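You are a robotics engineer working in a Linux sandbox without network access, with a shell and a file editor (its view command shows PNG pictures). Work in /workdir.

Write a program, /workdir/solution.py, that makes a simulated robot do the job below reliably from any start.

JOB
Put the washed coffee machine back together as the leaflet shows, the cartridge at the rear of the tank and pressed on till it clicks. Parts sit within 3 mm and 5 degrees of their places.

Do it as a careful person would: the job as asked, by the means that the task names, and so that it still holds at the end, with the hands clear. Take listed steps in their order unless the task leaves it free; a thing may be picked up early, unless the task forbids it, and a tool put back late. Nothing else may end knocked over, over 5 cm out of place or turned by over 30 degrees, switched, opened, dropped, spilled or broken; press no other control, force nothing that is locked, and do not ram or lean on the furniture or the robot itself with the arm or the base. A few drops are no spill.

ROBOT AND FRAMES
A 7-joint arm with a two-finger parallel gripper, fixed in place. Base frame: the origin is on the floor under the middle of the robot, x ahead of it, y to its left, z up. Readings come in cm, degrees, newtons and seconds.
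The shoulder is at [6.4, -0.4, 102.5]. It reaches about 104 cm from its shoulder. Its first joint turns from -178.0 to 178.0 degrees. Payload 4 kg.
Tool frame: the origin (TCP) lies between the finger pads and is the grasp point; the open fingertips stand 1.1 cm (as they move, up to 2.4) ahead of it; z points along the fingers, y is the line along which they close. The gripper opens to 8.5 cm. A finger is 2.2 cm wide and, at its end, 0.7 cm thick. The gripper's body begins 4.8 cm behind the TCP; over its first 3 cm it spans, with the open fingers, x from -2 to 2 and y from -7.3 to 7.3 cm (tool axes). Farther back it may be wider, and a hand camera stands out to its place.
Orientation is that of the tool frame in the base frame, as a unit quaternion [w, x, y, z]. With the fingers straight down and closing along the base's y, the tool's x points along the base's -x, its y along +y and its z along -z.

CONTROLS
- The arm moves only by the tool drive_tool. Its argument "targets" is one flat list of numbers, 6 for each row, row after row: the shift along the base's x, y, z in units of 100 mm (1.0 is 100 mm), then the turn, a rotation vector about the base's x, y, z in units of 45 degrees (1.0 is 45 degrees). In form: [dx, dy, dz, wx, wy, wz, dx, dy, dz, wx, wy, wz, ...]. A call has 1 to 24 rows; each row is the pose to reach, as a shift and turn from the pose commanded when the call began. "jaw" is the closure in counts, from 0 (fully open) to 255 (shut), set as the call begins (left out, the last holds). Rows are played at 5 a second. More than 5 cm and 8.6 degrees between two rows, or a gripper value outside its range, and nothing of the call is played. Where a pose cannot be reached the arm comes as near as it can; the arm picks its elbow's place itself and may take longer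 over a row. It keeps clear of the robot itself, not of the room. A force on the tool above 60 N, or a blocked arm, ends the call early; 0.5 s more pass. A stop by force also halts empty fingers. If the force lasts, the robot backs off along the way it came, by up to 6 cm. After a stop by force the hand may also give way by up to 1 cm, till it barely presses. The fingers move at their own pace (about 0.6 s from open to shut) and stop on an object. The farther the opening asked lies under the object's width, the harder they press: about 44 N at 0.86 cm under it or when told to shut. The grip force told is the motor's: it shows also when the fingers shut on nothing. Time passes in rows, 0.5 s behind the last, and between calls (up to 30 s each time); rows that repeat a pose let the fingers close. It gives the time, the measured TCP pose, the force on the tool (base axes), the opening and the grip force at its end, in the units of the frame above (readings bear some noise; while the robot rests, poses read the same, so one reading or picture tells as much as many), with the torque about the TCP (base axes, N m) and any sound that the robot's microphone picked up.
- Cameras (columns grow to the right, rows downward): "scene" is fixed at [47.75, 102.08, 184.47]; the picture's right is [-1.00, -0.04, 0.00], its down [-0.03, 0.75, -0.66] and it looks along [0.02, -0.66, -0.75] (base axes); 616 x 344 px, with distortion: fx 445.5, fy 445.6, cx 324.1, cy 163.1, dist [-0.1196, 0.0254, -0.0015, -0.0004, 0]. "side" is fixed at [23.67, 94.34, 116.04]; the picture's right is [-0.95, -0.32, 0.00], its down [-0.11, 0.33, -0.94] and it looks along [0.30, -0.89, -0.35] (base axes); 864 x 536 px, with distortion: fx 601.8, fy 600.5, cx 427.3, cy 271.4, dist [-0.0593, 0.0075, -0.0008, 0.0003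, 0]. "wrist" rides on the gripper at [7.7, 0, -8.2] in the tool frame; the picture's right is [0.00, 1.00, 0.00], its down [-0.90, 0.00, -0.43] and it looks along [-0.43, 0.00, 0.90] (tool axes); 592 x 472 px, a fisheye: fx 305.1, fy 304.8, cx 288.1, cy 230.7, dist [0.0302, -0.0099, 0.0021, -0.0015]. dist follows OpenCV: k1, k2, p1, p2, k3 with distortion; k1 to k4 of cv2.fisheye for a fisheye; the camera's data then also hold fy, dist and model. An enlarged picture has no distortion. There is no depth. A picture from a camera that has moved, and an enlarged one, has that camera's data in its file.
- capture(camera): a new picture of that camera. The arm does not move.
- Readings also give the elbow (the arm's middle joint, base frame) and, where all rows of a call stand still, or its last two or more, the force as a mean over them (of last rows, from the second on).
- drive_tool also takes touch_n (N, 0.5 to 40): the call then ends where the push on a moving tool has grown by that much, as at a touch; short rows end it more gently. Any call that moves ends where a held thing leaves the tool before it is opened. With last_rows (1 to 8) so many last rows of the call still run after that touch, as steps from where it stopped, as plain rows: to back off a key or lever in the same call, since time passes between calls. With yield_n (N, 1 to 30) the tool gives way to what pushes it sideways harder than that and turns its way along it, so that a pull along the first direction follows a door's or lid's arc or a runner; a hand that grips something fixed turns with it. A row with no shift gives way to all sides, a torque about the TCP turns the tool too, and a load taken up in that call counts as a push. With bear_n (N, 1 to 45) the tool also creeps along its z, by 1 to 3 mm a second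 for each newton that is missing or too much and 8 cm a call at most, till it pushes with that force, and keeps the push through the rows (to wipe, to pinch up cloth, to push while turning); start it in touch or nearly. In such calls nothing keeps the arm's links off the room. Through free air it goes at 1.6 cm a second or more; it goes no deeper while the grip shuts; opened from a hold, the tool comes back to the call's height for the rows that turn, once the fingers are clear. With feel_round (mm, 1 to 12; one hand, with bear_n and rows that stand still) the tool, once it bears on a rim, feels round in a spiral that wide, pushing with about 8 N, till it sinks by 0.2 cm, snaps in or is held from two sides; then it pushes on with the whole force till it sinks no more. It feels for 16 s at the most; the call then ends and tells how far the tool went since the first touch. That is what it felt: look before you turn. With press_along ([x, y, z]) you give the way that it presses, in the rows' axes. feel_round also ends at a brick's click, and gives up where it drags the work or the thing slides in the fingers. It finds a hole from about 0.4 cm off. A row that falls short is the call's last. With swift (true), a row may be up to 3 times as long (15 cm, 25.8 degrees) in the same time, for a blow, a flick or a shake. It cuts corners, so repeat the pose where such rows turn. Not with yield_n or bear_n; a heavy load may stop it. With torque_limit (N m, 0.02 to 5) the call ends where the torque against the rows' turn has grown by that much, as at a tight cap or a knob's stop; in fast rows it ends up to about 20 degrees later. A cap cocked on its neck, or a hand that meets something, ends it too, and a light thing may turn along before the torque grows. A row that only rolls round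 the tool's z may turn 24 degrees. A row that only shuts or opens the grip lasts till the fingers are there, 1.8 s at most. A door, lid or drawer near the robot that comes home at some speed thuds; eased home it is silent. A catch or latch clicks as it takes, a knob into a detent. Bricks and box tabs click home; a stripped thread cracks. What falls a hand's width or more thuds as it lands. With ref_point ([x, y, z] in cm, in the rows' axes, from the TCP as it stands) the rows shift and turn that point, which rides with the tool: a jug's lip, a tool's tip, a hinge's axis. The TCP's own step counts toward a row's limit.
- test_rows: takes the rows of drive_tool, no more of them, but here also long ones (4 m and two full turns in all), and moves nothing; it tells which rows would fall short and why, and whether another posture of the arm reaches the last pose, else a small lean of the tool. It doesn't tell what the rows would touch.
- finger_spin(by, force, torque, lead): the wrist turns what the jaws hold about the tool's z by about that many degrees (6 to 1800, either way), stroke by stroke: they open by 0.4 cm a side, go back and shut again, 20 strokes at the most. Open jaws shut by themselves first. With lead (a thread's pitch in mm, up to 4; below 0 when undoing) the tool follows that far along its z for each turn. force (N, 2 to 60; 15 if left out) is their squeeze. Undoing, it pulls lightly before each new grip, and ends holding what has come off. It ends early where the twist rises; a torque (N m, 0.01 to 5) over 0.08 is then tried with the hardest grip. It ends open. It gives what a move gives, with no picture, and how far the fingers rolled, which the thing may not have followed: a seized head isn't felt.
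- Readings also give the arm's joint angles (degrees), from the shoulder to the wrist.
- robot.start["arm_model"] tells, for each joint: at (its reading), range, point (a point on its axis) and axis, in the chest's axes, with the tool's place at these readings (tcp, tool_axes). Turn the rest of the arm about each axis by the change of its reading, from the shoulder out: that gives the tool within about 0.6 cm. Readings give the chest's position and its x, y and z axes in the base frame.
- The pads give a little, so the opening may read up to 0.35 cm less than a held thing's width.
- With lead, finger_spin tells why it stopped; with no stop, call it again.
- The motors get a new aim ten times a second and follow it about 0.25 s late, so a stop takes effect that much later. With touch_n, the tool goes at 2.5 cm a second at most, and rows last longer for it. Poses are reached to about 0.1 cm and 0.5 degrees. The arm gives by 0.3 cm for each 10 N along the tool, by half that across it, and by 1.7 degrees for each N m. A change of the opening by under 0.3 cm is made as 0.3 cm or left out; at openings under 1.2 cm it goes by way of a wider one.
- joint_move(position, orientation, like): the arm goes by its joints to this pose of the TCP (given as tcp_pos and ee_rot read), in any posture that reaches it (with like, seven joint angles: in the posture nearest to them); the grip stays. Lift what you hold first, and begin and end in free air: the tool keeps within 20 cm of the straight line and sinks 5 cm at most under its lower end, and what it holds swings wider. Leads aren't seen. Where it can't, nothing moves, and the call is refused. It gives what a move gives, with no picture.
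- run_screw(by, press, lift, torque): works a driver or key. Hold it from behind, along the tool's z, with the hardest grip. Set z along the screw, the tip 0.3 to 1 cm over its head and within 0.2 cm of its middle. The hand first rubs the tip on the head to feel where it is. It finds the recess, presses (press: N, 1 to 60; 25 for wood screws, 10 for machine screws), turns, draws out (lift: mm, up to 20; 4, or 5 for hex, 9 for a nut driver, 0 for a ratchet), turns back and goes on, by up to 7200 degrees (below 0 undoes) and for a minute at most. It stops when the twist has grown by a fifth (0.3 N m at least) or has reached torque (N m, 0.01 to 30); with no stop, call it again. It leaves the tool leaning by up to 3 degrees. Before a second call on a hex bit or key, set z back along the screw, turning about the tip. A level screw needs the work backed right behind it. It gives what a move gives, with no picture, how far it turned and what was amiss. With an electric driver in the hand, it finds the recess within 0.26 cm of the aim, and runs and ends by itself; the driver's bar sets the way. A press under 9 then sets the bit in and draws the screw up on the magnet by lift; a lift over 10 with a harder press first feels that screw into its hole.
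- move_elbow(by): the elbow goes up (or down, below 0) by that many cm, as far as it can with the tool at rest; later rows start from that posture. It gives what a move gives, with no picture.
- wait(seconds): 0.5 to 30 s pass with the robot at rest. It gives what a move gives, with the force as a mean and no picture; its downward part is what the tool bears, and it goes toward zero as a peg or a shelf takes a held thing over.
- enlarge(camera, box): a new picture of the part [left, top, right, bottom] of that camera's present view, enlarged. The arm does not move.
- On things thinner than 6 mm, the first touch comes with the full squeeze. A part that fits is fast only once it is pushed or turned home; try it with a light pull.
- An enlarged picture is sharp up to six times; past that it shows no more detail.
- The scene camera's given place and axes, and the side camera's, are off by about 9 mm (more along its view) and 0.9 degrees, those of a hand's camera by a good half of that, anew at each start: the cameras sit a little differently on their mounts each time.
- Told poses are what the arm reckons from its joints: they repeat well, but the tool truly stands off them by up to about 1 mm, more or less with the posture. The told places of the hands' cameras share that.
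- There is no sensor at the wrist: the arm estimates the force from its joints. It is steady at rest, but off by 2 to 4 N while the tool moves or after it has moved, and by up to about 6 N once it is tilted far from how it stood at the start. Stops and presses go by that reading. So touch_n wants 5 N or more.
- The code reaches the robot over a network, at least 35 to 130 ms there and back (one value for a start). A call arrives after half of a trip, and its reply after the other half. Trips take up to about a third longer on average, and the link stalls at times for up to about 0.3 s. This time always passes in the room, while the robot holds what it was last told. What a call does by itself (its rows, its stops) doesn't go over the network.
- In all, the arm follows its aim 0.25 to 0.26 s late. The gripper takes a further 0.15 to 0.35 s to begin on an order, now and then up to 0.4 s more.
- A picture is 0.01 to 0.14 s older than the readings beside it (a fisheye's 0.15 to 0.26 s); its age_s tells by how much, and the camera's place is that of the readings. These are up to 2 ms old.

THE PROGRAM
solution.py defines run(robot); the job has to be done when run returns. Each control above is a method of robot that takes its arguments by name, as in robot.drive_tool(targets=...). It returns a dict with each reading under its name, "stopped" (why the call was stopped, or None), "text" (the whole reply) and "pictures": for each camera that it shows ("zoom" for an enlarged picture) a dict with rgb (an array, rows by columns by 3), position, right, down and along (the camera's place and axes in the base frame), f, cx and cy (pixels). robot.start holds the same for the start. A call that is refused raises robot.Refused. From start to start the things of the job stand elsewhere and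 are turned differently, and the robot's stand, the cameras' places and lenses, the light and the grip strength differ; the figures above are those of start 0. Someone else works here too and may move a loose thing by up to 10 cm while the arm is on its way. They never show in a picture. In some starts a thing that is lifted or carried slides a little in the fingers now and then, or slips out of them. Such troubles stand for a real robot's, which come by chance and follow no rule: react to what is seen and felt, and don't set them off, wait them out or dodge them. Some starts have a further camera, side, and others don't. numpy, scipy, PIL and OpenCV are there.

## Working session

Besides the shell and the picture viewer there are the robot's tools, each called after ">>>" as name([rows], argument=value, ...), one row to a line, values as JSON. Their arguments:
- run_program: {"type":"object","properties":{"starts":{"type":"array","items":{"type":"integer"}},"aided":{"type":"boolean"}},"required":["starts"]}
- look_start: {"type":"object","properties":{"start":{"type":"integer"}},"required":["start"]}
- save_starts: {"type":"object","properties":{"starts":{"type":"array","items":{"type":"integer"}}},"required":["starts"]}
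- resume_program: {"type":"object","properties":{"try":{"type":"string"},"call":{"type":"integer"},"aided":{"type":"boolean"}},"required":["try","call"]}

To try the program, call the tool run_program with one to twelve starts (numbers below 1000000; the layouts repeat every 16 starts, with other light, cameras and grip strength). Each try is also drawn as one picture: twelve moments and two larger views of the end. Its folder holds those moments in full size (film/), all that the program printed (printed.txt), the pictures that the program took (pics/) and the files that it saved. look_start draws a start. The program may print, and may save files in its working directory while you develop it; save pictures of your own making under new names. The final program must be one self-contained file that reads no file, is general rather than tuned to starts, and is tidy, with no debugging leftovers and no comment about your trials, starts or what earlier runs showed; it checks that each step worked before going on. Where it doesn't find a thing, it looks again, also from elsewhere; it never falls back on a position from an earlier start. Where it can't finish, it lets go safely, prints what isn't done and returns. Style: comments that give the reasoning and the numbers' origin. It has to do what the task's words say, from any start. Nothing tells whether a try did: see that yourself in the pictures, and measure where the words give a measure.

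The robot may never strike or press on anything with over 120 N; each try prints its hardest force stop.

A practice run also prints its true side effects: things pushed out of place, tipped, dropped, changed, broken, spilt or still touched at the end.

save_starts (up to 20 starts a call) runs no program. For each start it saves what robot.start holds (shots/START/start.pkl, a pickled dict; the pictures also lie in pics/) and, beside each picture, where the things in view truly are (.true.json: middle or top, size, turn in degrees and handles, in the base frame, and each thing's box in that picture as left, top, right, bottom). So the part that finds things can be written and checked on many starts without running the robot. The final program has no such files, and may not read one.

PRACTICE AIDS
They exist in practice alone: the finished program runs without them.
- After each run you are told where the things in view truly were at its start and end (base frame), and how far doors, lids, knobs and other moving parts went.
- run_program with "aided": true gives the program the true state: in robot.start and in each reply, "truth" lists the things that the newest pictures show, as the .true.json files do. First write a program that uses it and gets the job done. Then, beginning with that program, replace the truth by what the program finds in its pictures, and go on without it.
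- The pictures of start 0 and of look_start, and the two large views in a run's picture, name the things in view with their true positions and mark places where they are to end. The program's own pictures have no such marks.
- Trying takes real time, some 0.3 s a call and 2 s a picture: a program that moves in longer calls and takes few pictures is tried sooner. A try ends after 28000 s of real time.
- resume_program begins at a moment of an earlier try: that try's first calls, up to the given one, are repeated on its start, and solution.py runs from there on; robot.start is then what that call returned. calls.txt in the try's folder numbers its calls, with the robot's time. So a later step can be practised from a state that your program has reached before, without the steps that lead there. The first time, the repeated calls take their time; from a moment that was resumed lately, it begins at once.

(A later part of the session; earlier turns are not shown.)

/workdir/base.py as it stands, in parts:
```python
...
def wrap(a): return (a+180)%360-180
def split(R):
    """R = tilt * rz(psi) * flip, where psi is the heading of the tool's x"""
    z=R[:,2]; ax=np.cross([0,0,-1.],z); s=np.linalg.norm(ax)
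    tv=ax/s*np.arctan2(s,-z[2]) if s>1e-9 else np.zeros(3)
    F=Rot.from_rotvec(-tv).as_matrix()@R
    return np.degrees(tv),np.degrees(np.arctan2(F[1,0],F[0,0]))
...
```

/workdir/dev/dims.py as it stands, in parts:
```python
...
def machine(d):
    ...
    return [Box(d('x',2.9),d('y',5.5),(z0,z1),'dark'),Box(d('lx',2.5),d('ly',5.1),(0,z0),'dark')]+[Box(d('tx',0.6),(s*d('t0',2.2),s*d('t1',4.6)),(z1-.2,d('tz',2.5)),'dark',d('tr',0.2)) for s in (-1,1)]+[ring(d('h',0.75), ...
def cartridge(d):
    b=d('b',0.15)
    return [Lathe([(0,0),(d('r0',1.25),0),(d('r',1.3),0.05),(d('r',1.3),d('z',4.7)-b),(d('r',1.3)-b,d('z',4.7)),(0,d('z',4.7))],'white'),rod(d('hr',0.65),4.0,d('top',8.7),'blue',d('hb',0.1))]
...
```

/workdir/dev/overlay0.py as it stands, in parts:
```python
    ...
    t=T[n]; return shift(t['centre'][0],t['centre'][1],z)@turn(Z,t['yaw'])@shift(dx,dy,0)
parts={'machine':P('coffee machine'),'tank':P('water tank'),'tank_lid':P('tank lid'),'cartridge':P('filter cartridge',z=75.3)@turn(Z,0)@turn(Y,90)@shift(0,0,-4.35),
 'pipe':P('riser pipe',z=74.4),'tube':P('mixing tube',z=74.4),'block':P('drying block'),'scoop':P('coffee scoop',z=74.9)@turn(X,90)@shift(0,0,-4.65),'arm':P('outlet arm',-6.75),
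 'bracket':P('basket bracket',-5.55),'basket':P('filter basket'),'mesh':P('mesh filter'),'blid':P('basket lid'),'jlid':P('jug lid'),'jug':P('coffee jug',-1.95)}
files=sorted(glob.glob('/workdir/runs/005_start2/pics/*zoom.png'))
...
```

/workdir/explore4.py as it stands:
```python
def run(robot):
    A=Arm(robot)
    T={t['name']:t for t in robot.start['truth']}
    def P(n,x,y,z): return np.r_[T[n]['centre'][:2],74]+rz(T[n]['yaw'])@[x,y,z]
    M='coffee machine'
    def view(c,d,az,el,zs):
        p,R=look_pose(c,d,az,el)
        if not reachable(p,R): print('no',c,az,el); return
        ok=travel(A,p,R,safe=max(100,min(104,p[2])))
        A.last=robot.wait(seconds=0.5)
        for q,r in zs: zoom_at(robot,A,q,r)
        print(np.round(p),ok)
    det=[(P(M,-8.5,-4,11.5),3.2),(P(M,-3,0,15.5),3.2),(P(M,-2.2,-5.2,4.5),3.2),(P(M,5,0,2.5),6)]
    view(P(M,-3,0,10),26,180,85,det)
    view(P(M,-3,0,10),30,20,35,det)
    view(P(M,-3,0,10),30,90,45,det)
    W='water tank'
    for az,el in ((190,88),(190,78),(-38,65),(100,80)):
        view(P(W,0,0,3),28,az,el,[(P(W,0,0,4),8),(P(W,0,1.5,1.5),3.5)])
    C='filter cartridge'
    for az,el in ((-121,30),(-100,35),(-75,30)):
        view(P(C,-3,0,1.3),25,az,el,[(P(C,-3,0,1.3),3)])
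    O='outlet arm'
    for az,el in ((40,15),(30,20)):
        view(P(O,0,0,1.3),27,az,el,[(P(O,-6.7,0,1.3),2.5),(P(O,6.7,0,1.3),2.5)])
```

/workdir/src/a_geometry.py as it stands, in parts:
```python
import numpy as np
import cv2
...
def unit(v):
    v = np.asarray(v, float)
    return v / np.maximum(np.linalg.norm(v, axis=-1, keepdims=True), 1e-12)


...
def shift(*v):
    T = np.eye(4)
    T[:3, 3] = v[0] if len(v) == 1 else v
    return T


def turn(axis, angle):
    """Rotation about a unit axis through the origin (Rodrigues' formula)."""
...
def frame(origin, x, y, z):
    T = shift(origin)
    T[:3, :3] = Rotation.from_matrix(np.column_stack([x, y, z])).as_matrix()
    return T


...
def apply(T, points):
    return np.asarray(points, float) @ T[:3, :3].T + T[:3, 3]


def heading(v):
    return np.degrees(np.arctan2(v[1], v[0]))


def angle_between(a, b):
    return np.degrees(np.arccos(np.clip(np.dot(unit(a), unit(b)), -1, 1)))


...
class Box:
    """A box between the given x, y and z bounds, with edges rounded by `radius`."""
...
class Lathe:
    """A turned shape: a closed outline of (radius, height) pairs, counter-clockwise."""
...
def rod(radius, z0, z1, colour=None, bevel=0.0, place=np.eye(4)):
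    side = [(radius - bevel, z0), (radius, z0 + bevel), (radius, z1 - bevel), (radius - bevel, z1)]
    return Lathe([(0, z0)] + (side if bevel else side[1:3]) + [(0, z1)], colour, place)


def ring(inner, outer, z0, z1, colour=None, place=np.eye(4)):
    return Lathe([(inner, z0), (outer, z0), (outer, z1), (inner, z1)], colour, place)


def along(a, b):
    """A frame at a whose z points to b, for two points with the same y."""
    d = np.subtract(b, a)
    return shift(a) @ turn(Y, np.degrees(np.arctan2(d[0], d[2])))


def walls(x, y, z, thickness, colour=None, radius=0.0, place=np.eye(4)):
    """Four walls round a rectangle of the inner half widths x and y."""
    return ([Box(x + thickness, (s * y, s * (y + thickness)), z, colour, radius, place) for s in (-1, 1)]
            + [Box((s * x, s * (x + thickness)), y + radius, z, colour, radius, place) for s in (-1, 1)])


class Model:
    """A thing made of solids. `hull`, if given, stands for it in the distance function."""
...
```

View /workdir/tmp/a.png

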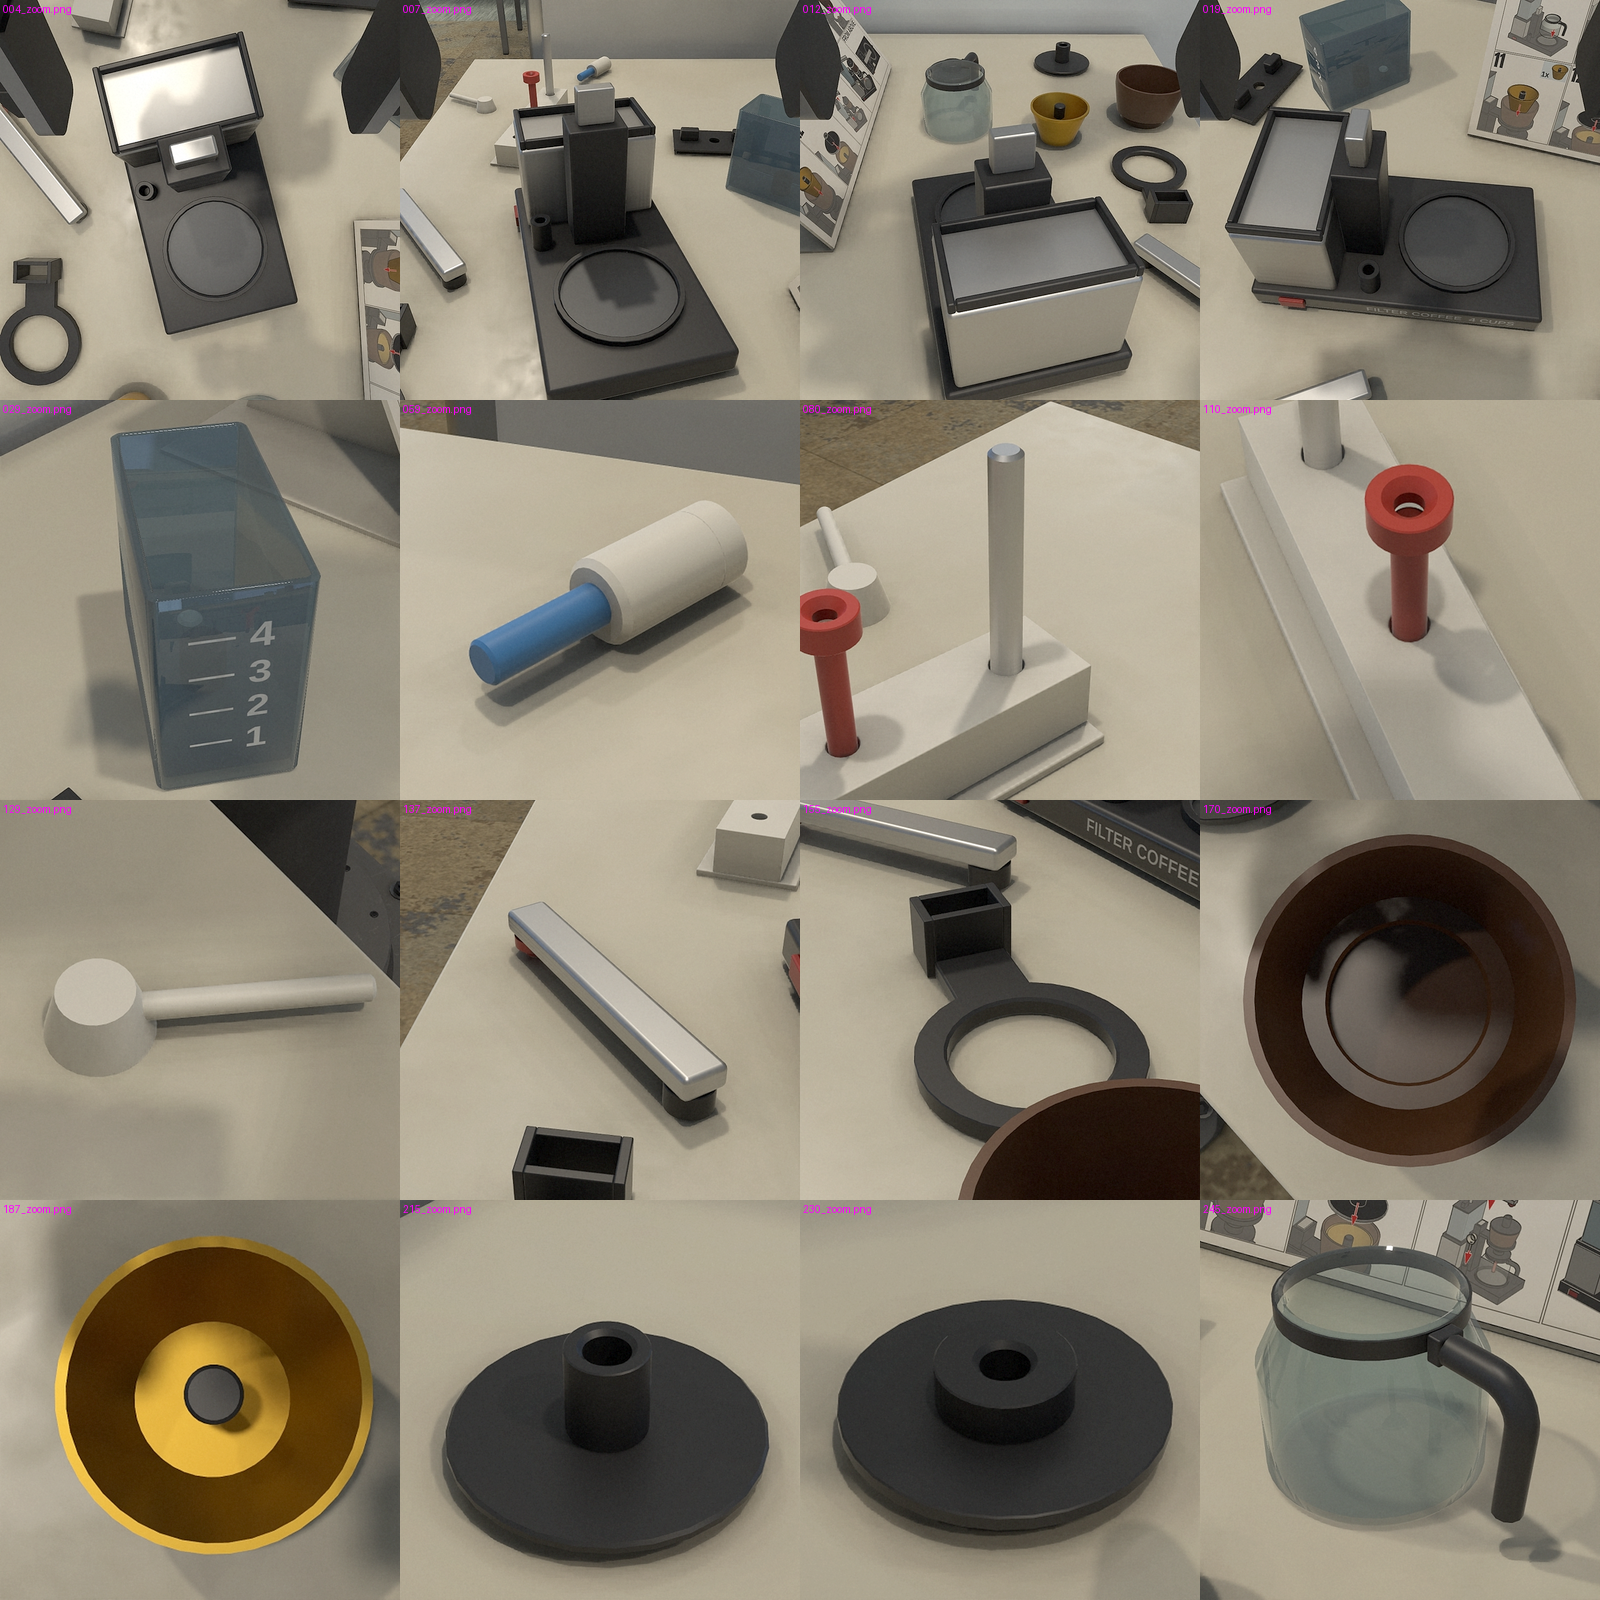

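```bash
cd /workdir && cat > src/b_parts.py <<'EOF'
from a_geometry import *


# ----------------------------------------------------------------------------------------
# The parts. All sizes were measured by laying these shapes over close-up pictures, to about
# half a millimetre. A part's z runs up from its underside as it sits in the machine. The
# machine's x runs from its tower to its hot plate; its front, with the switch, faces -y.
# ----------------------------------------------------------------------------------------
class Site:
    """A place to grip: the point between the pads, the line along which they close and the
    width there. `cost` is what it is worse by than the part's best site."""

    def __init__(self, point, across, width, cost=0.0):
        self.point, self.across, self.width, self.cost = np.array(point, float), unit(across), width, cost


class Part:
    """A model with what is needed to find, hold and fit it.

    downs:   roughly the directions (own axes) on which it can rest, the usual one first
    turns:   in how many turns about its z it is the same; 0 for a round part
    seat:    its place in the machine's frame
    carrier: the thing that holds it there
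    depth:   how far it has to come straight down onto its seat
    """

    def __init__(self, solids, hull=None, downs=(-Z,), turns=1, seat=(0, 0, 0), carrier='machine',
                 depth=0.0, sites=()):
        self.model, self.turns, self.sites = Model(solids, hull), turns, sites
        self.seat, self.carrier, self.depth = shift(seat), carrier, depth
        self.rests = [self.rest(unit(down)) for down in downs]

    def rest(self, down):
        """Its pose on the face of its convex hull that is nearest to `down`, centred on the origin."""
        normals = ConvexHull(self.model.points).equations[:, :3]
        down = normals[np.argmax(normals @ down)]
        axis = np.cross(down, -Z)
        pose = turn(unit(axis) if np.linalg.norm(axis) > 1e-6 else X, angle_between(down, -Z))
        points = apply(pose, self.model.points)
        middle = (points.min(0) + points.max(0)) / 2
        return shift(-middle[0], -middle[1], -points[:, 2].min()) @ pose

    def likenesses(self):
        """The turns about its z that leave it the same; every 15 degrees for a round part."""
        return np.array([turn(Z, a) for a in np.linspace(0, 360, self.turns or 24, endpoint=False)])


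def radial(angle):
    return turn(Z, angle)[:3, 0]


TOWER, POST, PLATE = shift(-8.5, 0, 0), shift(-3, 0, 0), shift(5, 0, 0)
SCOOP_SOCKET = shift(-2.2, -5.2, 0)
BOWL = shift(0, 0, 7.7) @ turn(X, 90)
JUG_HANDLE = [(4.2, 0, 7.3), (6.6, 0, 7.31), (7.6, 0, 6.6), (7.69, 0, 5.5), (7.41, 0, 2.0)]
BLOCK_HOLES = [shift(x, 0, 0.4) for x in (-7, 0, 7)]
BLOCK_HOLE_RADII = (0.68, 0.57, 0.48)
BLOCK_DEPTH = 2.8
# The leaflet's foot is 19.3 cm in front of its top, which is 26.5 cm high.
SHEET = shift(0, -9.65, 0) @ turn(X, 54)

PARTS = {
    'machine': Part([
        Box(12.5, 7, (0.25, 2.65), 'dark', 0.45),
        Box(3.6, 6.2, (2.25, 11), 'steel', 0.4, TOWER),
        *walls(3.0, 5.6, (11, 11.88), 0.5, 'dark', 0.15, TOWER),
        Box((-4.9, -1.4), 2.4, (2.25, 14), 'dark', 0.2),
        Box(0.7, 1.5, (13.6, 17), 'steel', 0.2, POST),
        ring(4.75, 5.3, 2.65, 3.1, 'dark', PLATE),
        Lathe([(0.46, 2.65), (0.9, 2.65), (0.9, 5.55), (0.55, 5.55), (0.46, 5.46)], 'dark', SCOOP_SOCKET),
        Box((-10, -7.8), (-7.4, -6.9), (0.7, 1.7), 'red', 0.1)]),
    'block': Part([
        Box(9.5, 3, (0, 0.42), 'white'), Box(9.5, 2, (0.3, 3.2), 'white')], turns=2),
    'leaflet': Part(
        [Box((x - 4, x + 4), (y + 0.05, y + 8.85), (-0.1, 0), 'paper', 0, SHEET)
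         for x in np.arange(-2, 3) * 8.1 for y in 1 + np.arange(3) * 8.9]
        + [Box(21, (0, 32.7), (-0.4, -0.05), 'paper', 0, SHEET)],
        hull=[Box(21, (0, 32.7), (-1, 0.5), place=SHEET)], downs=()),

    'tank': Part(
        [*walls(2.65, 5.25, (0, 10), 0.25, 'teal'), Box(2.7, 5.3, (0, 0.35), 'teal'),
         Lathe([(0.65, 0.35), (1.05, 0.35), (1.05, 2.5), (0.8, 2.5), (0.65, 2.35)], 'dark'),
         rod(0.6, 0.35, 1.2, 'white', 0.12, shift(0, 3.2, 0))],
        downs=(-Z, X, -X, Y, -Y, Z), seat=(-8.5, 0, 11), depth=0.9,
        sites=[Site((0, 0, 9.2), X, 5.8)]
        + [Site((0, y, z), X, 5.8, 1.0) for y in (-3.5, 3.5) for z in (9.2, 5, 1.5)]
        + [Site((0, y, 9.2), Y, 0.25, 2.5) for y in (-5.375, 5.375)]
        + [Site((x, 0, 9.2), X, 0.25, 2.5) for x in (-2.775, 2.775)]),
    'cartridge': Part(
        [rod(1.3, 0, 5.17, 'white', 0.19), rod(0.65, 5.0, 8.7, 'blue', 0.1)],
        downs=(X, -Z), turns=0, seat=(-8.5, 3.2, 11.35), carrier='tank', depth=9.7,
        sites=[Site((0, 0, 8.1), Y, 1.3), Site((0, 0, 6.8), Y, 1.3, 0.5),
               Site((0, 0, 4.2), Y, 2.6), Site((0, 0, 2.8), Y, 2.6)]),
    'pipe': Part(
        [rod(0.6, 0, 11.7, 'steel', 0.15)],
        downs=(X,), turns=0, seat=(-8.5, 0, 11.35), carrier='tank', depth=9.7,
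        sites=[Site((0, 0, 11), Y, 1.2), Site((0, 0, 8.5), Y, 1.2, 0.5), Site((0, 0, 6), Y, 1.2, 0.5)]),
    'tank lid': Part(
        [Box(2.9, 5.5, (0.55, 0.83), 'dark'), Box(2.52, 5.13, (0, 0.55), 'dark'),
         ring(0.73, 1.0, 0.55, 0.831, 'dark')]
        + [Box(0.58, (s * 2.23, s * 4.58), (0.6, 2.44), 'dark', 0.16) for s in (-1, 1)],
        downs=(-Z, Z, (0.57, 0, 0.82)), turns=2, seat=(-8.5, 0, 20.45), carrier='tank', depth=2.7,
        sites=[Site((0, 3.4, 2.0), X, 1.16), Site((0, 3.4, 2.0), Y, 2.35, 1.0),
               Site((0, 3.5, 0.69), X, 5.8, 3.0)]),
    'jug': Part(
        [Lathe([(0, 0), (4.6, 0), (4.6, 5.16), (3.7, 7.15), (0, 7.15)], 'glass'),
         ring(3.63, 3.73, 7.19, 7.96, 'dark'), Box((3.7, 4.28), 0.58, (6.84, 7.87), 'dark')]
        + [rod(0.58, 0, np.linalg.norm(np.subtract(b, a)), 'dark', 0, along(a, b))
           for a, b in zip(JUG_HANDLE, JUG_HANDLE[1:])],
        downs=(-Z, Z, (0.52, 0.85, 0), (0.52, -0.85, 0)), seat=(5, 0, 2.65), depth=1.0,
        sites=[Site((0, 0, 7.65), radial(a), 7.46, abs(a - 90) / 100) for a in range(30, 151, 15)]
        + [Site((6.9, 0, 6.9), Y, 1.16, 3.0), Site((7.6, 0, 4), Y, 1.16, 3.0)]),
    'jug lid': Part(
        [Lathe([(0.56, 0), (3.09, 0), (3.09, 0.75), (3.8, 0.75), (3.8, 1.1), (1.6, 1.1), (1.6, 2.2),
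                (0.72, 2.2), (0.56, 2.04)], 'dark')],
        downs=(-Z, Z, (0.45, 0, 0.89)), turns=0, seat=(5, 0, 9.9), carrier='jug', depth=0.8,
        sites=[Site((0, 0, 1.9), Y, 3.2), Site((0, 0, 0.92), Y, 7.6, 3.0), Site((3.0, 0, 0.55), Z, 1.1, 3.0)]),
    'tube': Part(
        [rod(0.49, 0, 7.56, 'red', 0.1),
         Lathe([(0.39, 7.56), (1.1, 7.56), (1.1, 8.5), (0.7, 8.5), (0.39, 8.23)], 'red')],
        downs=((1, 0, -0.08), Z), turns=0, seat=(5, 0, 4.55), carrier='jug lid', depth=7.6,
        sites=[Site((0, 0, 8.15), Y, 2.2), Site((0, 0, 5.2), Y, 0.98, 0.5)]),
    'bracket': Part(
        [*walls(0.74, 1.55, (0, 2.78), 0.37, 'dark'), Box((1.1, 4.5), 1.57, (0, 0.79), 'dark'),
         Lathe([(3.11, 0), (4.3, 0), (4.3, 0.79), (3.23, 0.79), (3.11, 0.67)], 'dark', shift(8, 0, 0))],
        downs=(-Z, (0.18, 0, 1), (-0.3, 1, 0), (-0.3, -1, 0)), seat=(-3, 0, 14), depth=3.0,
        sites=[Site((0, 0, 2.1), Y, 3.84), Site((0, 0, 2.1), X, 2.22, 0.5), Site((2.6, 0, 0.55), Y, 3.14, 1.5)]
        + [Site((8, 0, 0.55) + 3.7 * radial(a), radial(a), 1.3, 3.0) for a in range(-135, 136, 45)]
        + [Site((8, 0, 0.4) + 3.7 * radial(a), Z, 0.79, 3.0) for a in (-90, 0, 90)]),
    'basket': Part(
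        [Lathe([(0, 0), (2.79, 0), (3.02, 1.42), (3.73, 1.42), (4.51, 6), (4.21, 6), (3.46, 1.7),
                (2.7, 1.7), (2.7, 0.41), (0, 0.41)], 'brown')],
        downs=(-Z, Z, (1, 0, -0.17)), turns=0, seat=(5, 0, 13.4), carrier='bracket', depth=1.5,
        # Flat pads on the curved wall stand 0.15 cm wider than it is thick.
        sites=[Site((4.2, 0, 5.5), (0.986, 0, -0.168), 0.45), Site((0, 0, 0.8), Y, 5.85, 2.0)]),
    'mesh': Part(
        [Lathe([(0, 0), (2.2, 0), (3.54, 4.31), (3.7, 4.31), (3.7, 4.61), (3.45, 4.61), (2.1, 0.22),
                (0, 0.22)], 'gold'),
         rod(0.29, 0.2, 3.1, 'dark'), rod(0.7, 3.02, 4.72, 'dark', 0.1)],
        downs=(-Z, Z, (1, 0, -0.35)), turns=0, seat=(5, 0, 13.8), carrier='basket', depth=5.7,
        sites=[Site((0, 0, 4.3), Y, 1.4), Site((0, 0, 4.46), Y, 7.4, 2.0),
               Site((3.35, 0, 4.2), (0.955, 0, -0.297), 0.5, 3.0)]),
    'basket lid': Part(
        [Lathe([(0.7, 0), (3.9, 0), (3.9, 0.59), (4.6, 0.59), (4.6, 0.8), (1.18, 0.88), (1.18, 3.7),
                (0.83, 3.7), (0.7, 3.57)], 'dark')],
        downs=(-Z, (0.64, 0, 0.77), Z), turns=0, seat=(5, 0, 18.8), carrier='basket', depth=0.7,
        sites=[Site((0, 0, 3.1), Y, 2.36), Site((3.6, 0, 0.4), Z, 0.8, 3.0)]),
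    # The scoop stands on the tip of its handle with the bowl open to the front.
    'scoop': Part(
        [rod(0.4, 0, 6.56, 'white', 0.1), Lathe([(0, -0.9), (1.1, -0.9), (1.6, 0.9), (0, 0.9)], 'white', BOWL)],
        downs=(-Y, Y, (1, 0.28, -0.16), (-1, 0.28, -0.16)), seat=(-2.2, -5.2, 2.65), depth=3.0,
        sites=[Site((0, 0, z), radial(a), 0.8, 0.0 if a == 0 else 0.5)
               for z in (4.2, 4.8) for a in range(0, 180, 30)]
        + [Site((0, -0.85, 7.8), X, 3.2, 1.0), Site((0, 0, 8.3), Y, 1.8, 0.5)]),
    'outlet arm': Part(
        [Box((-1.03, 14.56), 1.0, (1.18, 2.4), 'steel', 0.25), ring(0.65, 1.07, 0, 1.18, 'dark'),
         Lathe([(0, 0), (0.52, 0), (0.52, 0.57), (1.06, 0.57), (1.06, 1.18), (0, 1.18)], 'red', shift(13.5, 0, 0))],
        downs=(-Z, Z, Y, -Y), seat=(-8.5, 0, 21.9), carrier='pipe', depth=1.3,
        sites=[Site((x, 0, 2.0), Y, 2.0, abs(x - 6.75) / 6) for x in (2.5, 6.75, 11)]
        + [Site((6.75, 0, 1.79), Z, 1.22, 1.0)]),
}
PARTS['leaflet'].rests = [np.eye(4)]

# The leaflet's steps. Its last picture shows both the scoop and the outlet arm.
ORDER = ['tank', 'cartridge', 'pipe', 'tank lid', 'jug', 'jug lid', 'tube', 'bracket', 'basket', 'mesh',
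         'basket lid', 'scoop', 'outlet arm']

# The table's top is 120 x 70 cm. Its frame lies in the middle of the top, y away from the robot.
TABLE_HALF = np.array([60.0, 35.0])
TABLE_HEIGHT = 74.0


# ----------------------------------------------------------------------------------------
# The hand, in the tool's frame: the gripper's linkage, its body, the camera and the wrist.
# ----------------------------------------------------------------------------------------
FULL_OPENING = 8.5


def fingertip(opening):
    """How far the fingertips stand ahead of the TCP: they swing on links of 5.75 cm."""
    return np.sqrt(5.75 ** 2 - (opening / 2 - 0.57) ** 2) - 3.3


def hand_solids(opening):
    half, tip, share = opening / 2, fingertip(opening), opening / FULL_OPENING
    knuckle, heel = (half + 0.75, tip - 4.45), (half + 2.55, tip - 5.1)
    elbow = (5.55 + 0.9 * share, -6.4 - 2.4 * share)

    def link(a, b, length, width, thickness):
        place = shift(0, *np.add(a, b) / 2) @ turn(X, np.degrees(np.arctan2(a[0] - b[0], b[1] - a[1])))
        return Box(width, thickness, length / 2 + thickness, place=place)

    finger = [Box(1.1, (half, half + 0.7), (tip - 3.75, tip)),
              Box(1.1, (half + 0.4, half + 1.3), (tip - 4.2, tip - 0.65)),
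              link(knuckle, heel, 1.9, 1.5, 0.65), link((1.32, -7.75), knuckle, 5.75, 1.95, 0.65),
              link(heel, elbow, 4.6, 1.5, 0.8), link(elbow, (3.06, -8.35), 3.2, 1.5, 0.9)]
    other = [Box(*box.half, place=turn(Z, 180) @ box.place) for box in finger]
    return finger + other + [Box(2.0, 2.2, (-8.9, -4.9)), Box((-5.3, -3), 1.6, (-12, -8)),
                             Box((3, 9.8), 1.3, (-11.6, -8.2)), Box((3, 7.7), 4.6, (-16.2, -13.6))]


@functools.lru_cache(maxsize=None)
def finger_model(opening):
    """The fingers, which hide things from the wrist camera."""
    return Model(hand_solids(opening)[:12])


@functools.lru_cache(maxsize=None)
def hand_balls(opening):
    """Balls (x, y, z, radius) that fill the hand and the wrist, for quick tests against things."""
    half, tip = opening / 2, fingertip(opening)
    # Balls leave corners out, so those of the fingertips are added as points.
    balls = [(x, s * y, tip, 0) for x in (-1.1, 1.1) for y in (half + 0.1, half + 0.7) for s in (-1, 1)]
    for box in hand_solids(opening):
        radius = box.half.min()
        spans = [np.linspace(-h, h, 1 + int(np.ceil(h / radius - 1e-6))) for h in box.half - radius]
        centres = apply(box.place, np.stack(np.meshgrid(*spans), -1).reshape(-1, 3))
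        # The larger bodies are known less exactly than the fingers and get some room to spare.
        balls += [(*centre, radius + 0.3 * (radius > 1)) for centre in centres]
    balls += [(0, 0, -11.2, 4.3)] + [(0, 0, z, 4.8) for z in np.arange(-14.5, -33, -4)]
    return np.array(balls)
EOF
sed -i 's/^import numpy as np$/import functools\n\nimport numpy as np/' src/a_geometry.py
cd src && python3 -c "
import time;t=time.time()
from b_parts import *
print(time.time()-t)
for n,p in PARTS.items(): print(n,len(p.model.faces),round(p.model.reach,1),[round(angle_between(r[:3,2],Z)) for r in p.rests])
print([hand_balls(w).shape for w in (0,1.2,5,8.5)])
"
```

```text
0.4401569366455078
machine 1980 16.4 [0]
block 24 10.1 [0]
leaflet 192 26.6 [0]
tank 636 8.0 [0, 90, 90, 90, 90, 180]
cartridge 512 4.5 [90, 0]
pipe 256 5.9 [90]
tank lid 592 6.3 [0, 180, 146]
jug 972 7.6 [0, 180, 90, 90]
jug lid 576 3.8 [0, 180, 153]
tube 576 4.4 [85, 180]
bracket 380 7.1 [0, 170, 90, 90]
basket 512 5.4 [0, 180, 80]
mesh 768 4.3 [0, 180, 71]
basket lid 576 4.8 [0, 140, 180]
scoop 384 4.7 [90, 90, 83, 83]
outlet arm 668 7.9 [0, 180, 90, 90]
[(188, 4), (188, 4), (188, 4), (188, 4)]
```

```bash
cd /workdir && ls -la src && wc -l src/*
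python3 - <<'EOF'
import glob
from PIL import Image
ims=[Image.open(f'/workdir/shots/{s}/pics/'+[f.split('/')[-1] for f in glob.glob(f'/workdir/shots/{s}/pics/*scene.png')][0]).convert('RGB') for s in range(16)]
print([i.size for i in ims])
W=Image.new('RGB',(1600,4*260))
for k,i in enumerate(ims):
    i.thumbnail((400,260)); W.paste(i,(400*(k%4),260*(k//4)))
W.save('/workdir/tmp/a.png')
EOF
```

```text
total 36
drwxr-xr-x 2 agent agent  4096 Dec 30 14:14 .
drwxr-xr-x 9 agent agent  4096 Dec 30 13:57 ..
-rw-r--r-- 1 agent agent 10626 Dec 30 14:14 a_geometry.py
-rw-r--r-- 1 agent agent 12715 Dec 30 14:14 b_parts.py
  240 src/a_geometry.py
  221 src/b_parts.py
  461 total
[(616, 344), (616, 344), (616, 344), (616, 344), (616, 344), (616, 344), (616, 344), (616, 344), (616, 344), (616, 344), (616, 344), (616, 344), (616, 344), (616, 344), (616, 344), (616, 344)]
```

View /workdir/tmp/a.png

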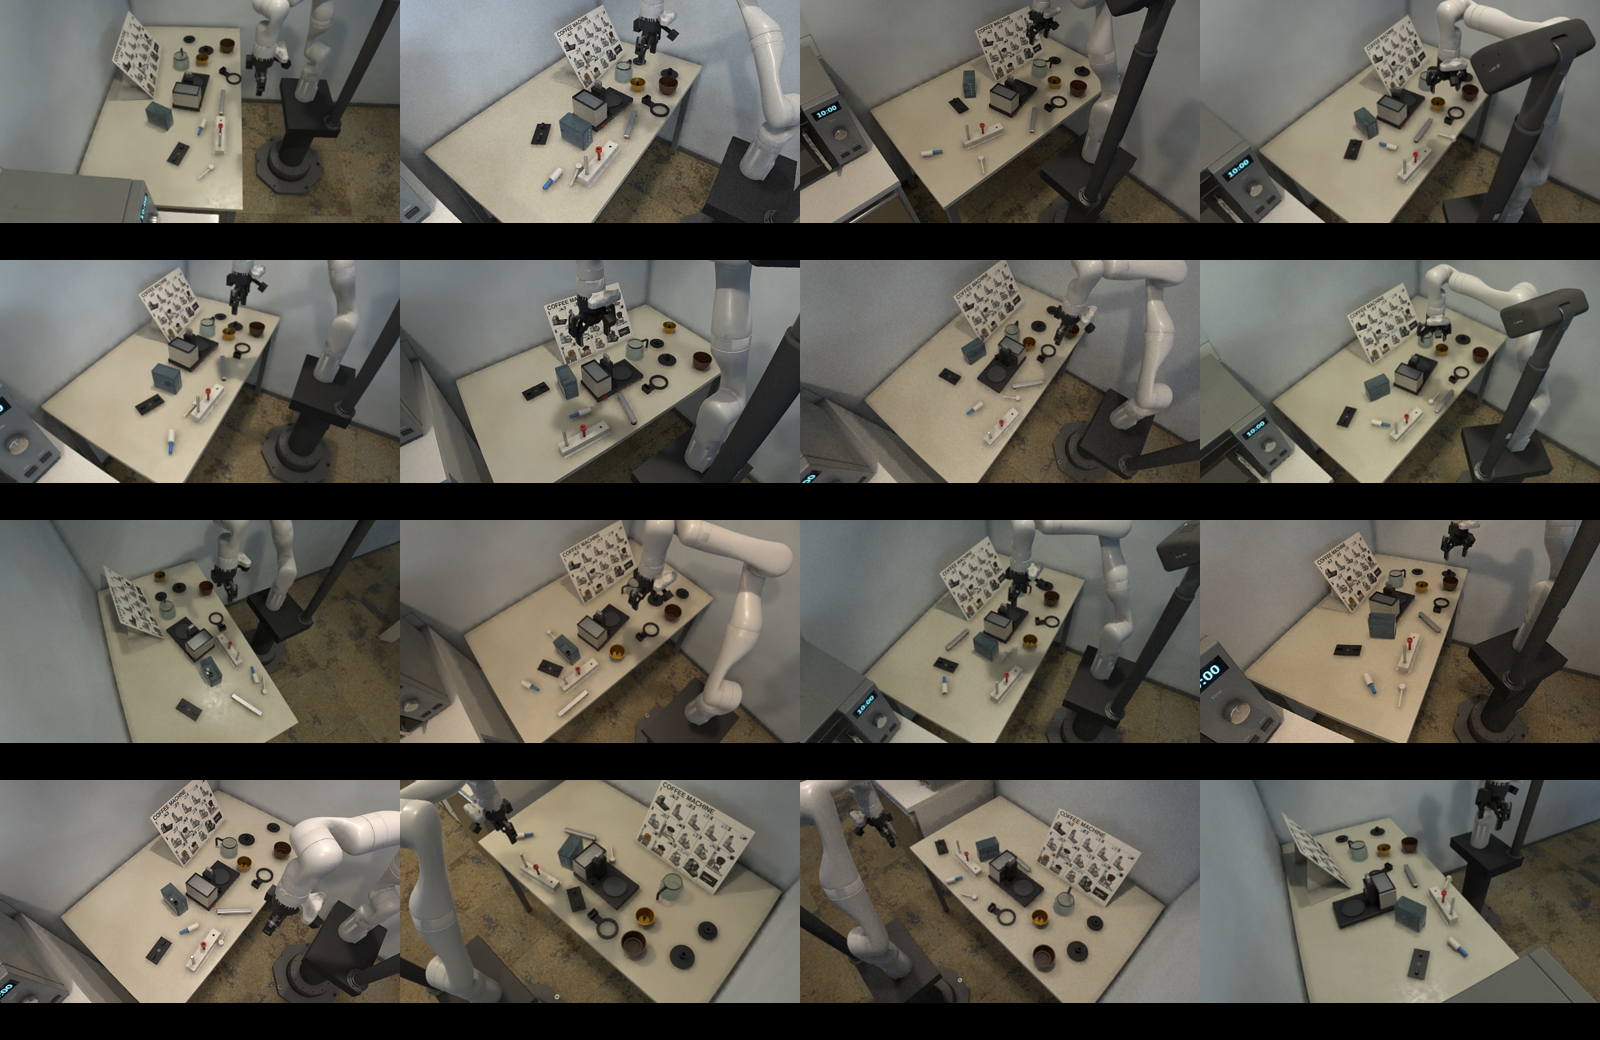

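```bash
cd /workdir && cat > src/c_vision.py <<'EOF'
from b_parts import *


# ----------------------------------------------------------------------------------------
# Pictures.
# ----------------------------------------------------------------------------------------
def camera_pose(picture):
    return frame(picture['position'], picture['right'], picture['down'], picture['along'])


def lens_pixels(picture, points):
    """Where points, given in the camera's frame, fall in a picture that has lens distortion."""
    matrix = np.array([[picture['f'], 0, picture['cx']], [0, picture['fy'], picture['cy']], [0, 0, 1]])
    project = cv2.fisheye.projectPoints if picture['model'] == 'fisheye' else cv2.projectPoints
    points = np.ascontiguousarray(points, float).reshape(-1, 1, 3)
    return project(points, np.zeros(3), np.zeros(3), matrix, np.array(picture['dist'], float))[0][:, 0]


def sample(image, uv):
    """The image's values at the pixel positions in an array of rows by columns by 2."""
    uv = uv.astype(np.float32)
    return cv2.remap(image, uv[..., 0], uv[..., 1], cv2.INTER_LINEAR, borderMode=cv2.BORDER_REPLICATE)


def tones(rgb):
    """Log brightness, redness and blueness. A change of light or exposure only shifts these."""
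    r, g, b = np.moveaxis(np.log(cv2.GaussianBlur(rgb.astype(np.float32), (0, 0), 1.0) + 8), -1, 0)
    return np.stack([(r + g + b) / 3, r - g, b - g], -1)


# How much the bare table varies in those three within a picture.
TABLE_SPREAD = np.array([0.22, 0.025, 0.035], np.float32)


def table_likeness(tone, table):
    return np.exp(-0.5 * np.sum(((tone - table) / TABLE_SPREAD) ** 2, -1))


def commonest(tone):
    """The tone that most of the given ones are like."""
    tone = tone[::len(tone) // 400 + 1]
    like = table_likeness(tone[:, None], tone)
    weights = like[like.sum(1).argmax()]
    return weights @ tone / weights.sum()


def find_table(pictures, over):
    """The table's frame: the rectangle of its size that covers most of what has its colour.
    That colour is the commonest one round the point `over`, which lies over the table."""
    span = np.arange(-130, 131.0)
    x, y = np.meshgrid(over[0] + span, over[1] + span)
    ground = np.stack([x, y, np.full_like(x, TABLE_HEIGHT)], -1)
    evidence = np.zeros(x.shape, np.float32)
    for picture in pictures:
        local = apply(inv(camera_pose(picture)), ground)
        uv = lens_pixels(picture, local).reshape(*x.shape, 2)
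        seen = (local[..., 2] > 0.6 * np.linalg.norm(local, axis=-1)) & np.all(
            (uv > 0) & (uv < picture['rgb'].shape[1::-1]), -1)
        tone = sample(tones(picture['rgb']), uv)
        table = commonest(tone[seen & (np.hypot(x - over[0], y - over[1]) < 25)])
        # Things hide parts of the table, so another colour tells less than its own does.
        evidence += seen * (table_likeness(tone, table) - 0.15)
    best = (-np.inf, None)
    for yaw in range(0, 180, 2):
        turned = cv2.getRotationMatrix2D((130, 130), yaw, 1)
        cover = cv2.blur(cv2.warpAffine(evidence, turned, x.shape), tuple(2 * TABLE_HALF.astype(int) + 1))
        _, score, _, spot = cv2.minMaxLoc(cover)
        middle = cv2.invertAffineTransform(turned) @ [*spot, 1] - 130 + over[:2]
        if score > best[0]:
            best = (score, shift(*middle, TABLE_HEIGHT) @ turn(Z, yaw))
    table = best[1]
    return table if table[:2, 1] @ table[:2, 3] > 0 else table @ turn(Z, 180)
EOF
cat > dev/t_table.py <<'EOF'
import sys,pickle,time; sys.path.insert(0,'/workdir/src')
from c_vision import *
from PIL import Image
ims=[]
S=[int(a) for a in sys.argv[1:]] or range(16)
for s in S:
    d=pickle.load(open(f'/workdir/shots/{s}/start.pkl','rb'))
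    p=np.array(d['tcp_pos']); over=p+np.r_[15*unit(p[:2]-[6,0]),0]
    t=time.time(); T=find_table([d['pictures']['scene'],d['pictures']['wrist']],over)
    print(s,np.round(T[:2,3],1),round(heading(T[:3,1])),round(time.time()-t,2))
    pic=d['pictures']['scene']; im=pic['rgb'].copy()
    c=np.array([(-1,-1),(1,-1),(1,1),(-1,1),(-1,-1)])*TABLE_HALF
    pts=np.concatenate([np.linspace(a,b,40) for a,b in zip(c,c[1:])]); pts=apply(T,np.c_[pts,np.zeros(len(pts))])
    for u,v in lens_pixels(pic,apply(inv(camera_pose(pic)),pts)): cv2.circle(im,(int(u),int(v)),2,(255,0,255),-1)
    ims.append(cv2.resize(im,(400,224),interpolation=cv2.INTER_AREA))
while len(ims)%4: ims.append(ims[0]*0)
Image.fromarray(np.vstack([np.hstack(ims[i:i+4]) for i in range(0,len(ims),4)])).save('/workdir/tmp/a.png')
EOF
python3 dev/t_table.py
```

```text
0 [70.7 -2.2] -2 0.1
1 [78.6  2.9] 0 0.08
2 [64.2  2.1] 0 0.08
3 [73. 33.] 44 0.08
4 [73.  18.2] 0 0.08
5 [62.2 -0.3] 0 0.08
6 [78.9  7.5] 0 0.08
7 [55.4 46.2] 44 0.09
8 [69.3  1.9] 0 0.08
9 [71.9  2.7] 0 0.09
10 [69.2 -3.4] 0 0.08
11 [60.8 45.5] 44 0.08
12 [79.2 15. ] 0 0.08
13 [78.9  0.7] 0 0.08
14 [11.9 53.6] 162 0.09
15 [73.2  5.3] 0 0.09
```

View /workdir/tmp/a.png

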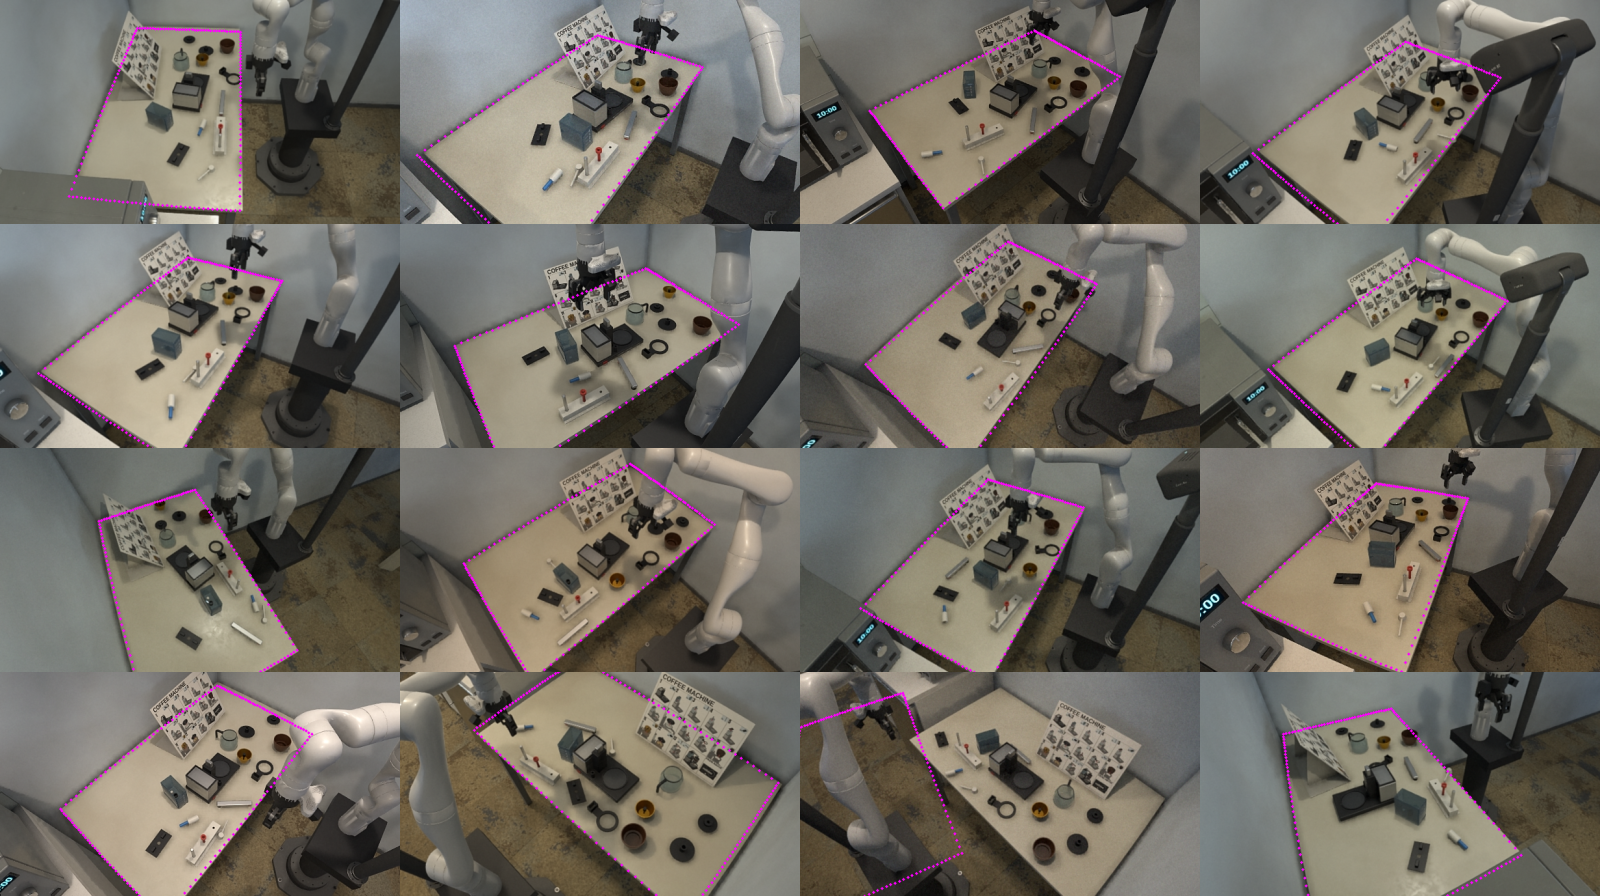

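```bash
cd /workdir && python3 - <<'EOF'
s=open('src/c_vision.py').read()
a=s.index('def find_table')
s=s[:a]+'''def find_table(pictures, hand):
    """The table's frame: the rectangle of its size that covers most of what has its colour.
    That is the commonest light colour within reach, on the side where the hand starts."""
    span = np.arange(-170, 171.0)
    x, y = np.meshgrid(span, span)
    ground = np.stack([x, y, np.full_like(x, TABLE_HEIGHT)], -1)
    in_reach = (np.abs(np.hypot(x, y) - 70) < 25) & (np.abs(wrap(heading((x, y)) - heading(hand))) < 50)
    evidence = np.zeros(x.shape, np.float32)
    for picture in pictures:
        local = apply(inv(camera_pose(picture)), ground)
        uv = lens_pixels(picture, local).reshape(*x.shape, 2)
        seen = (local[..., 2] > 0.6 * np.linalg.norm(local, axis=-1)) & np.all(
            (uv > 0) & (uv < picture['rgb'].shape[1::-1]), -1)
        tone = sample(tones(picture['rgb']), uv)
        # Things hide parts of the table, so another colour tells less than its own does.
        evidence += seen * (table_likeness(tone, table_tone(tone[seen & in_reach])) - 0.15)
    best = (-np.inf, None)
    for yaw in range(0, 180, 2):
        turned = cv2.getRotationMatrix2D((170, 170), yaw, 1)
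        cover = cv2.blur(cv2.warpAffine(evidence, turned, x.shape), tuple(2 * TABLE_HALF.astype(int) + 1))
        _, score, _, spot = cv2.minMaxLoc(cover)
        if score > best[0]:
            middle = cv2.invertAffineTransform(turned) @ [*spot, 1] - 170
            best = (score, shift(*middle, TABLE_HEIGHT) @ turn(Z, yaw))
    table = best[1]
    return table if table[:2, 1] @ table[:2, 3] > 0 else table @ turn(Z, 180)
'''
s=s.replace('''def commonest(tone):
    """The tone that most of the given ones are like."""
    tone = tone[::len(tone) // 400 + 1]
''','''def table_tone(tone):
    """The commonest of the light ones among these tones: the floor and most parts are darker."""
    tone = tone[::len(tone) // 600 + 1]
    tone = tone[tone[:, 0] > np.percentile(tone[:, 0], 85) - 0.5]
''')
open('src/c_vision.py','w').write(s)
t=open('dev/t_table.py').read().replace("over=p+np.r_[15*unit(p[:2]-[6,0]),0]","over=p")
open('dev/t_table.py','w').write(t)
EOF
python3 dev/t_table.py
```

```text
0 [70.  -2.4] -2 0.14
1 [78.  3.] 0 0.12
2 [64.  2.] 0 0.12
3 [72.7 32.7] 44 0.11
4 [73. 18.] 0 0.11
5 [63.  0.] 0 0.11
6 [79.  8.] 0 0.12
7 [55.3 46.4] 44 0.12
8 [69.  2.] 0 0.12
9 [72.  2.] 0 0.12
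10 [69. -4.] 0 0.12
11 [60.2 45.6] 44 0.12
12 [79. 14.] 0 0.11
13 [79.  1.] 0 0.11
14 [79. -3.] 0 0.11
15 [73.  5.] 0 0.11
```

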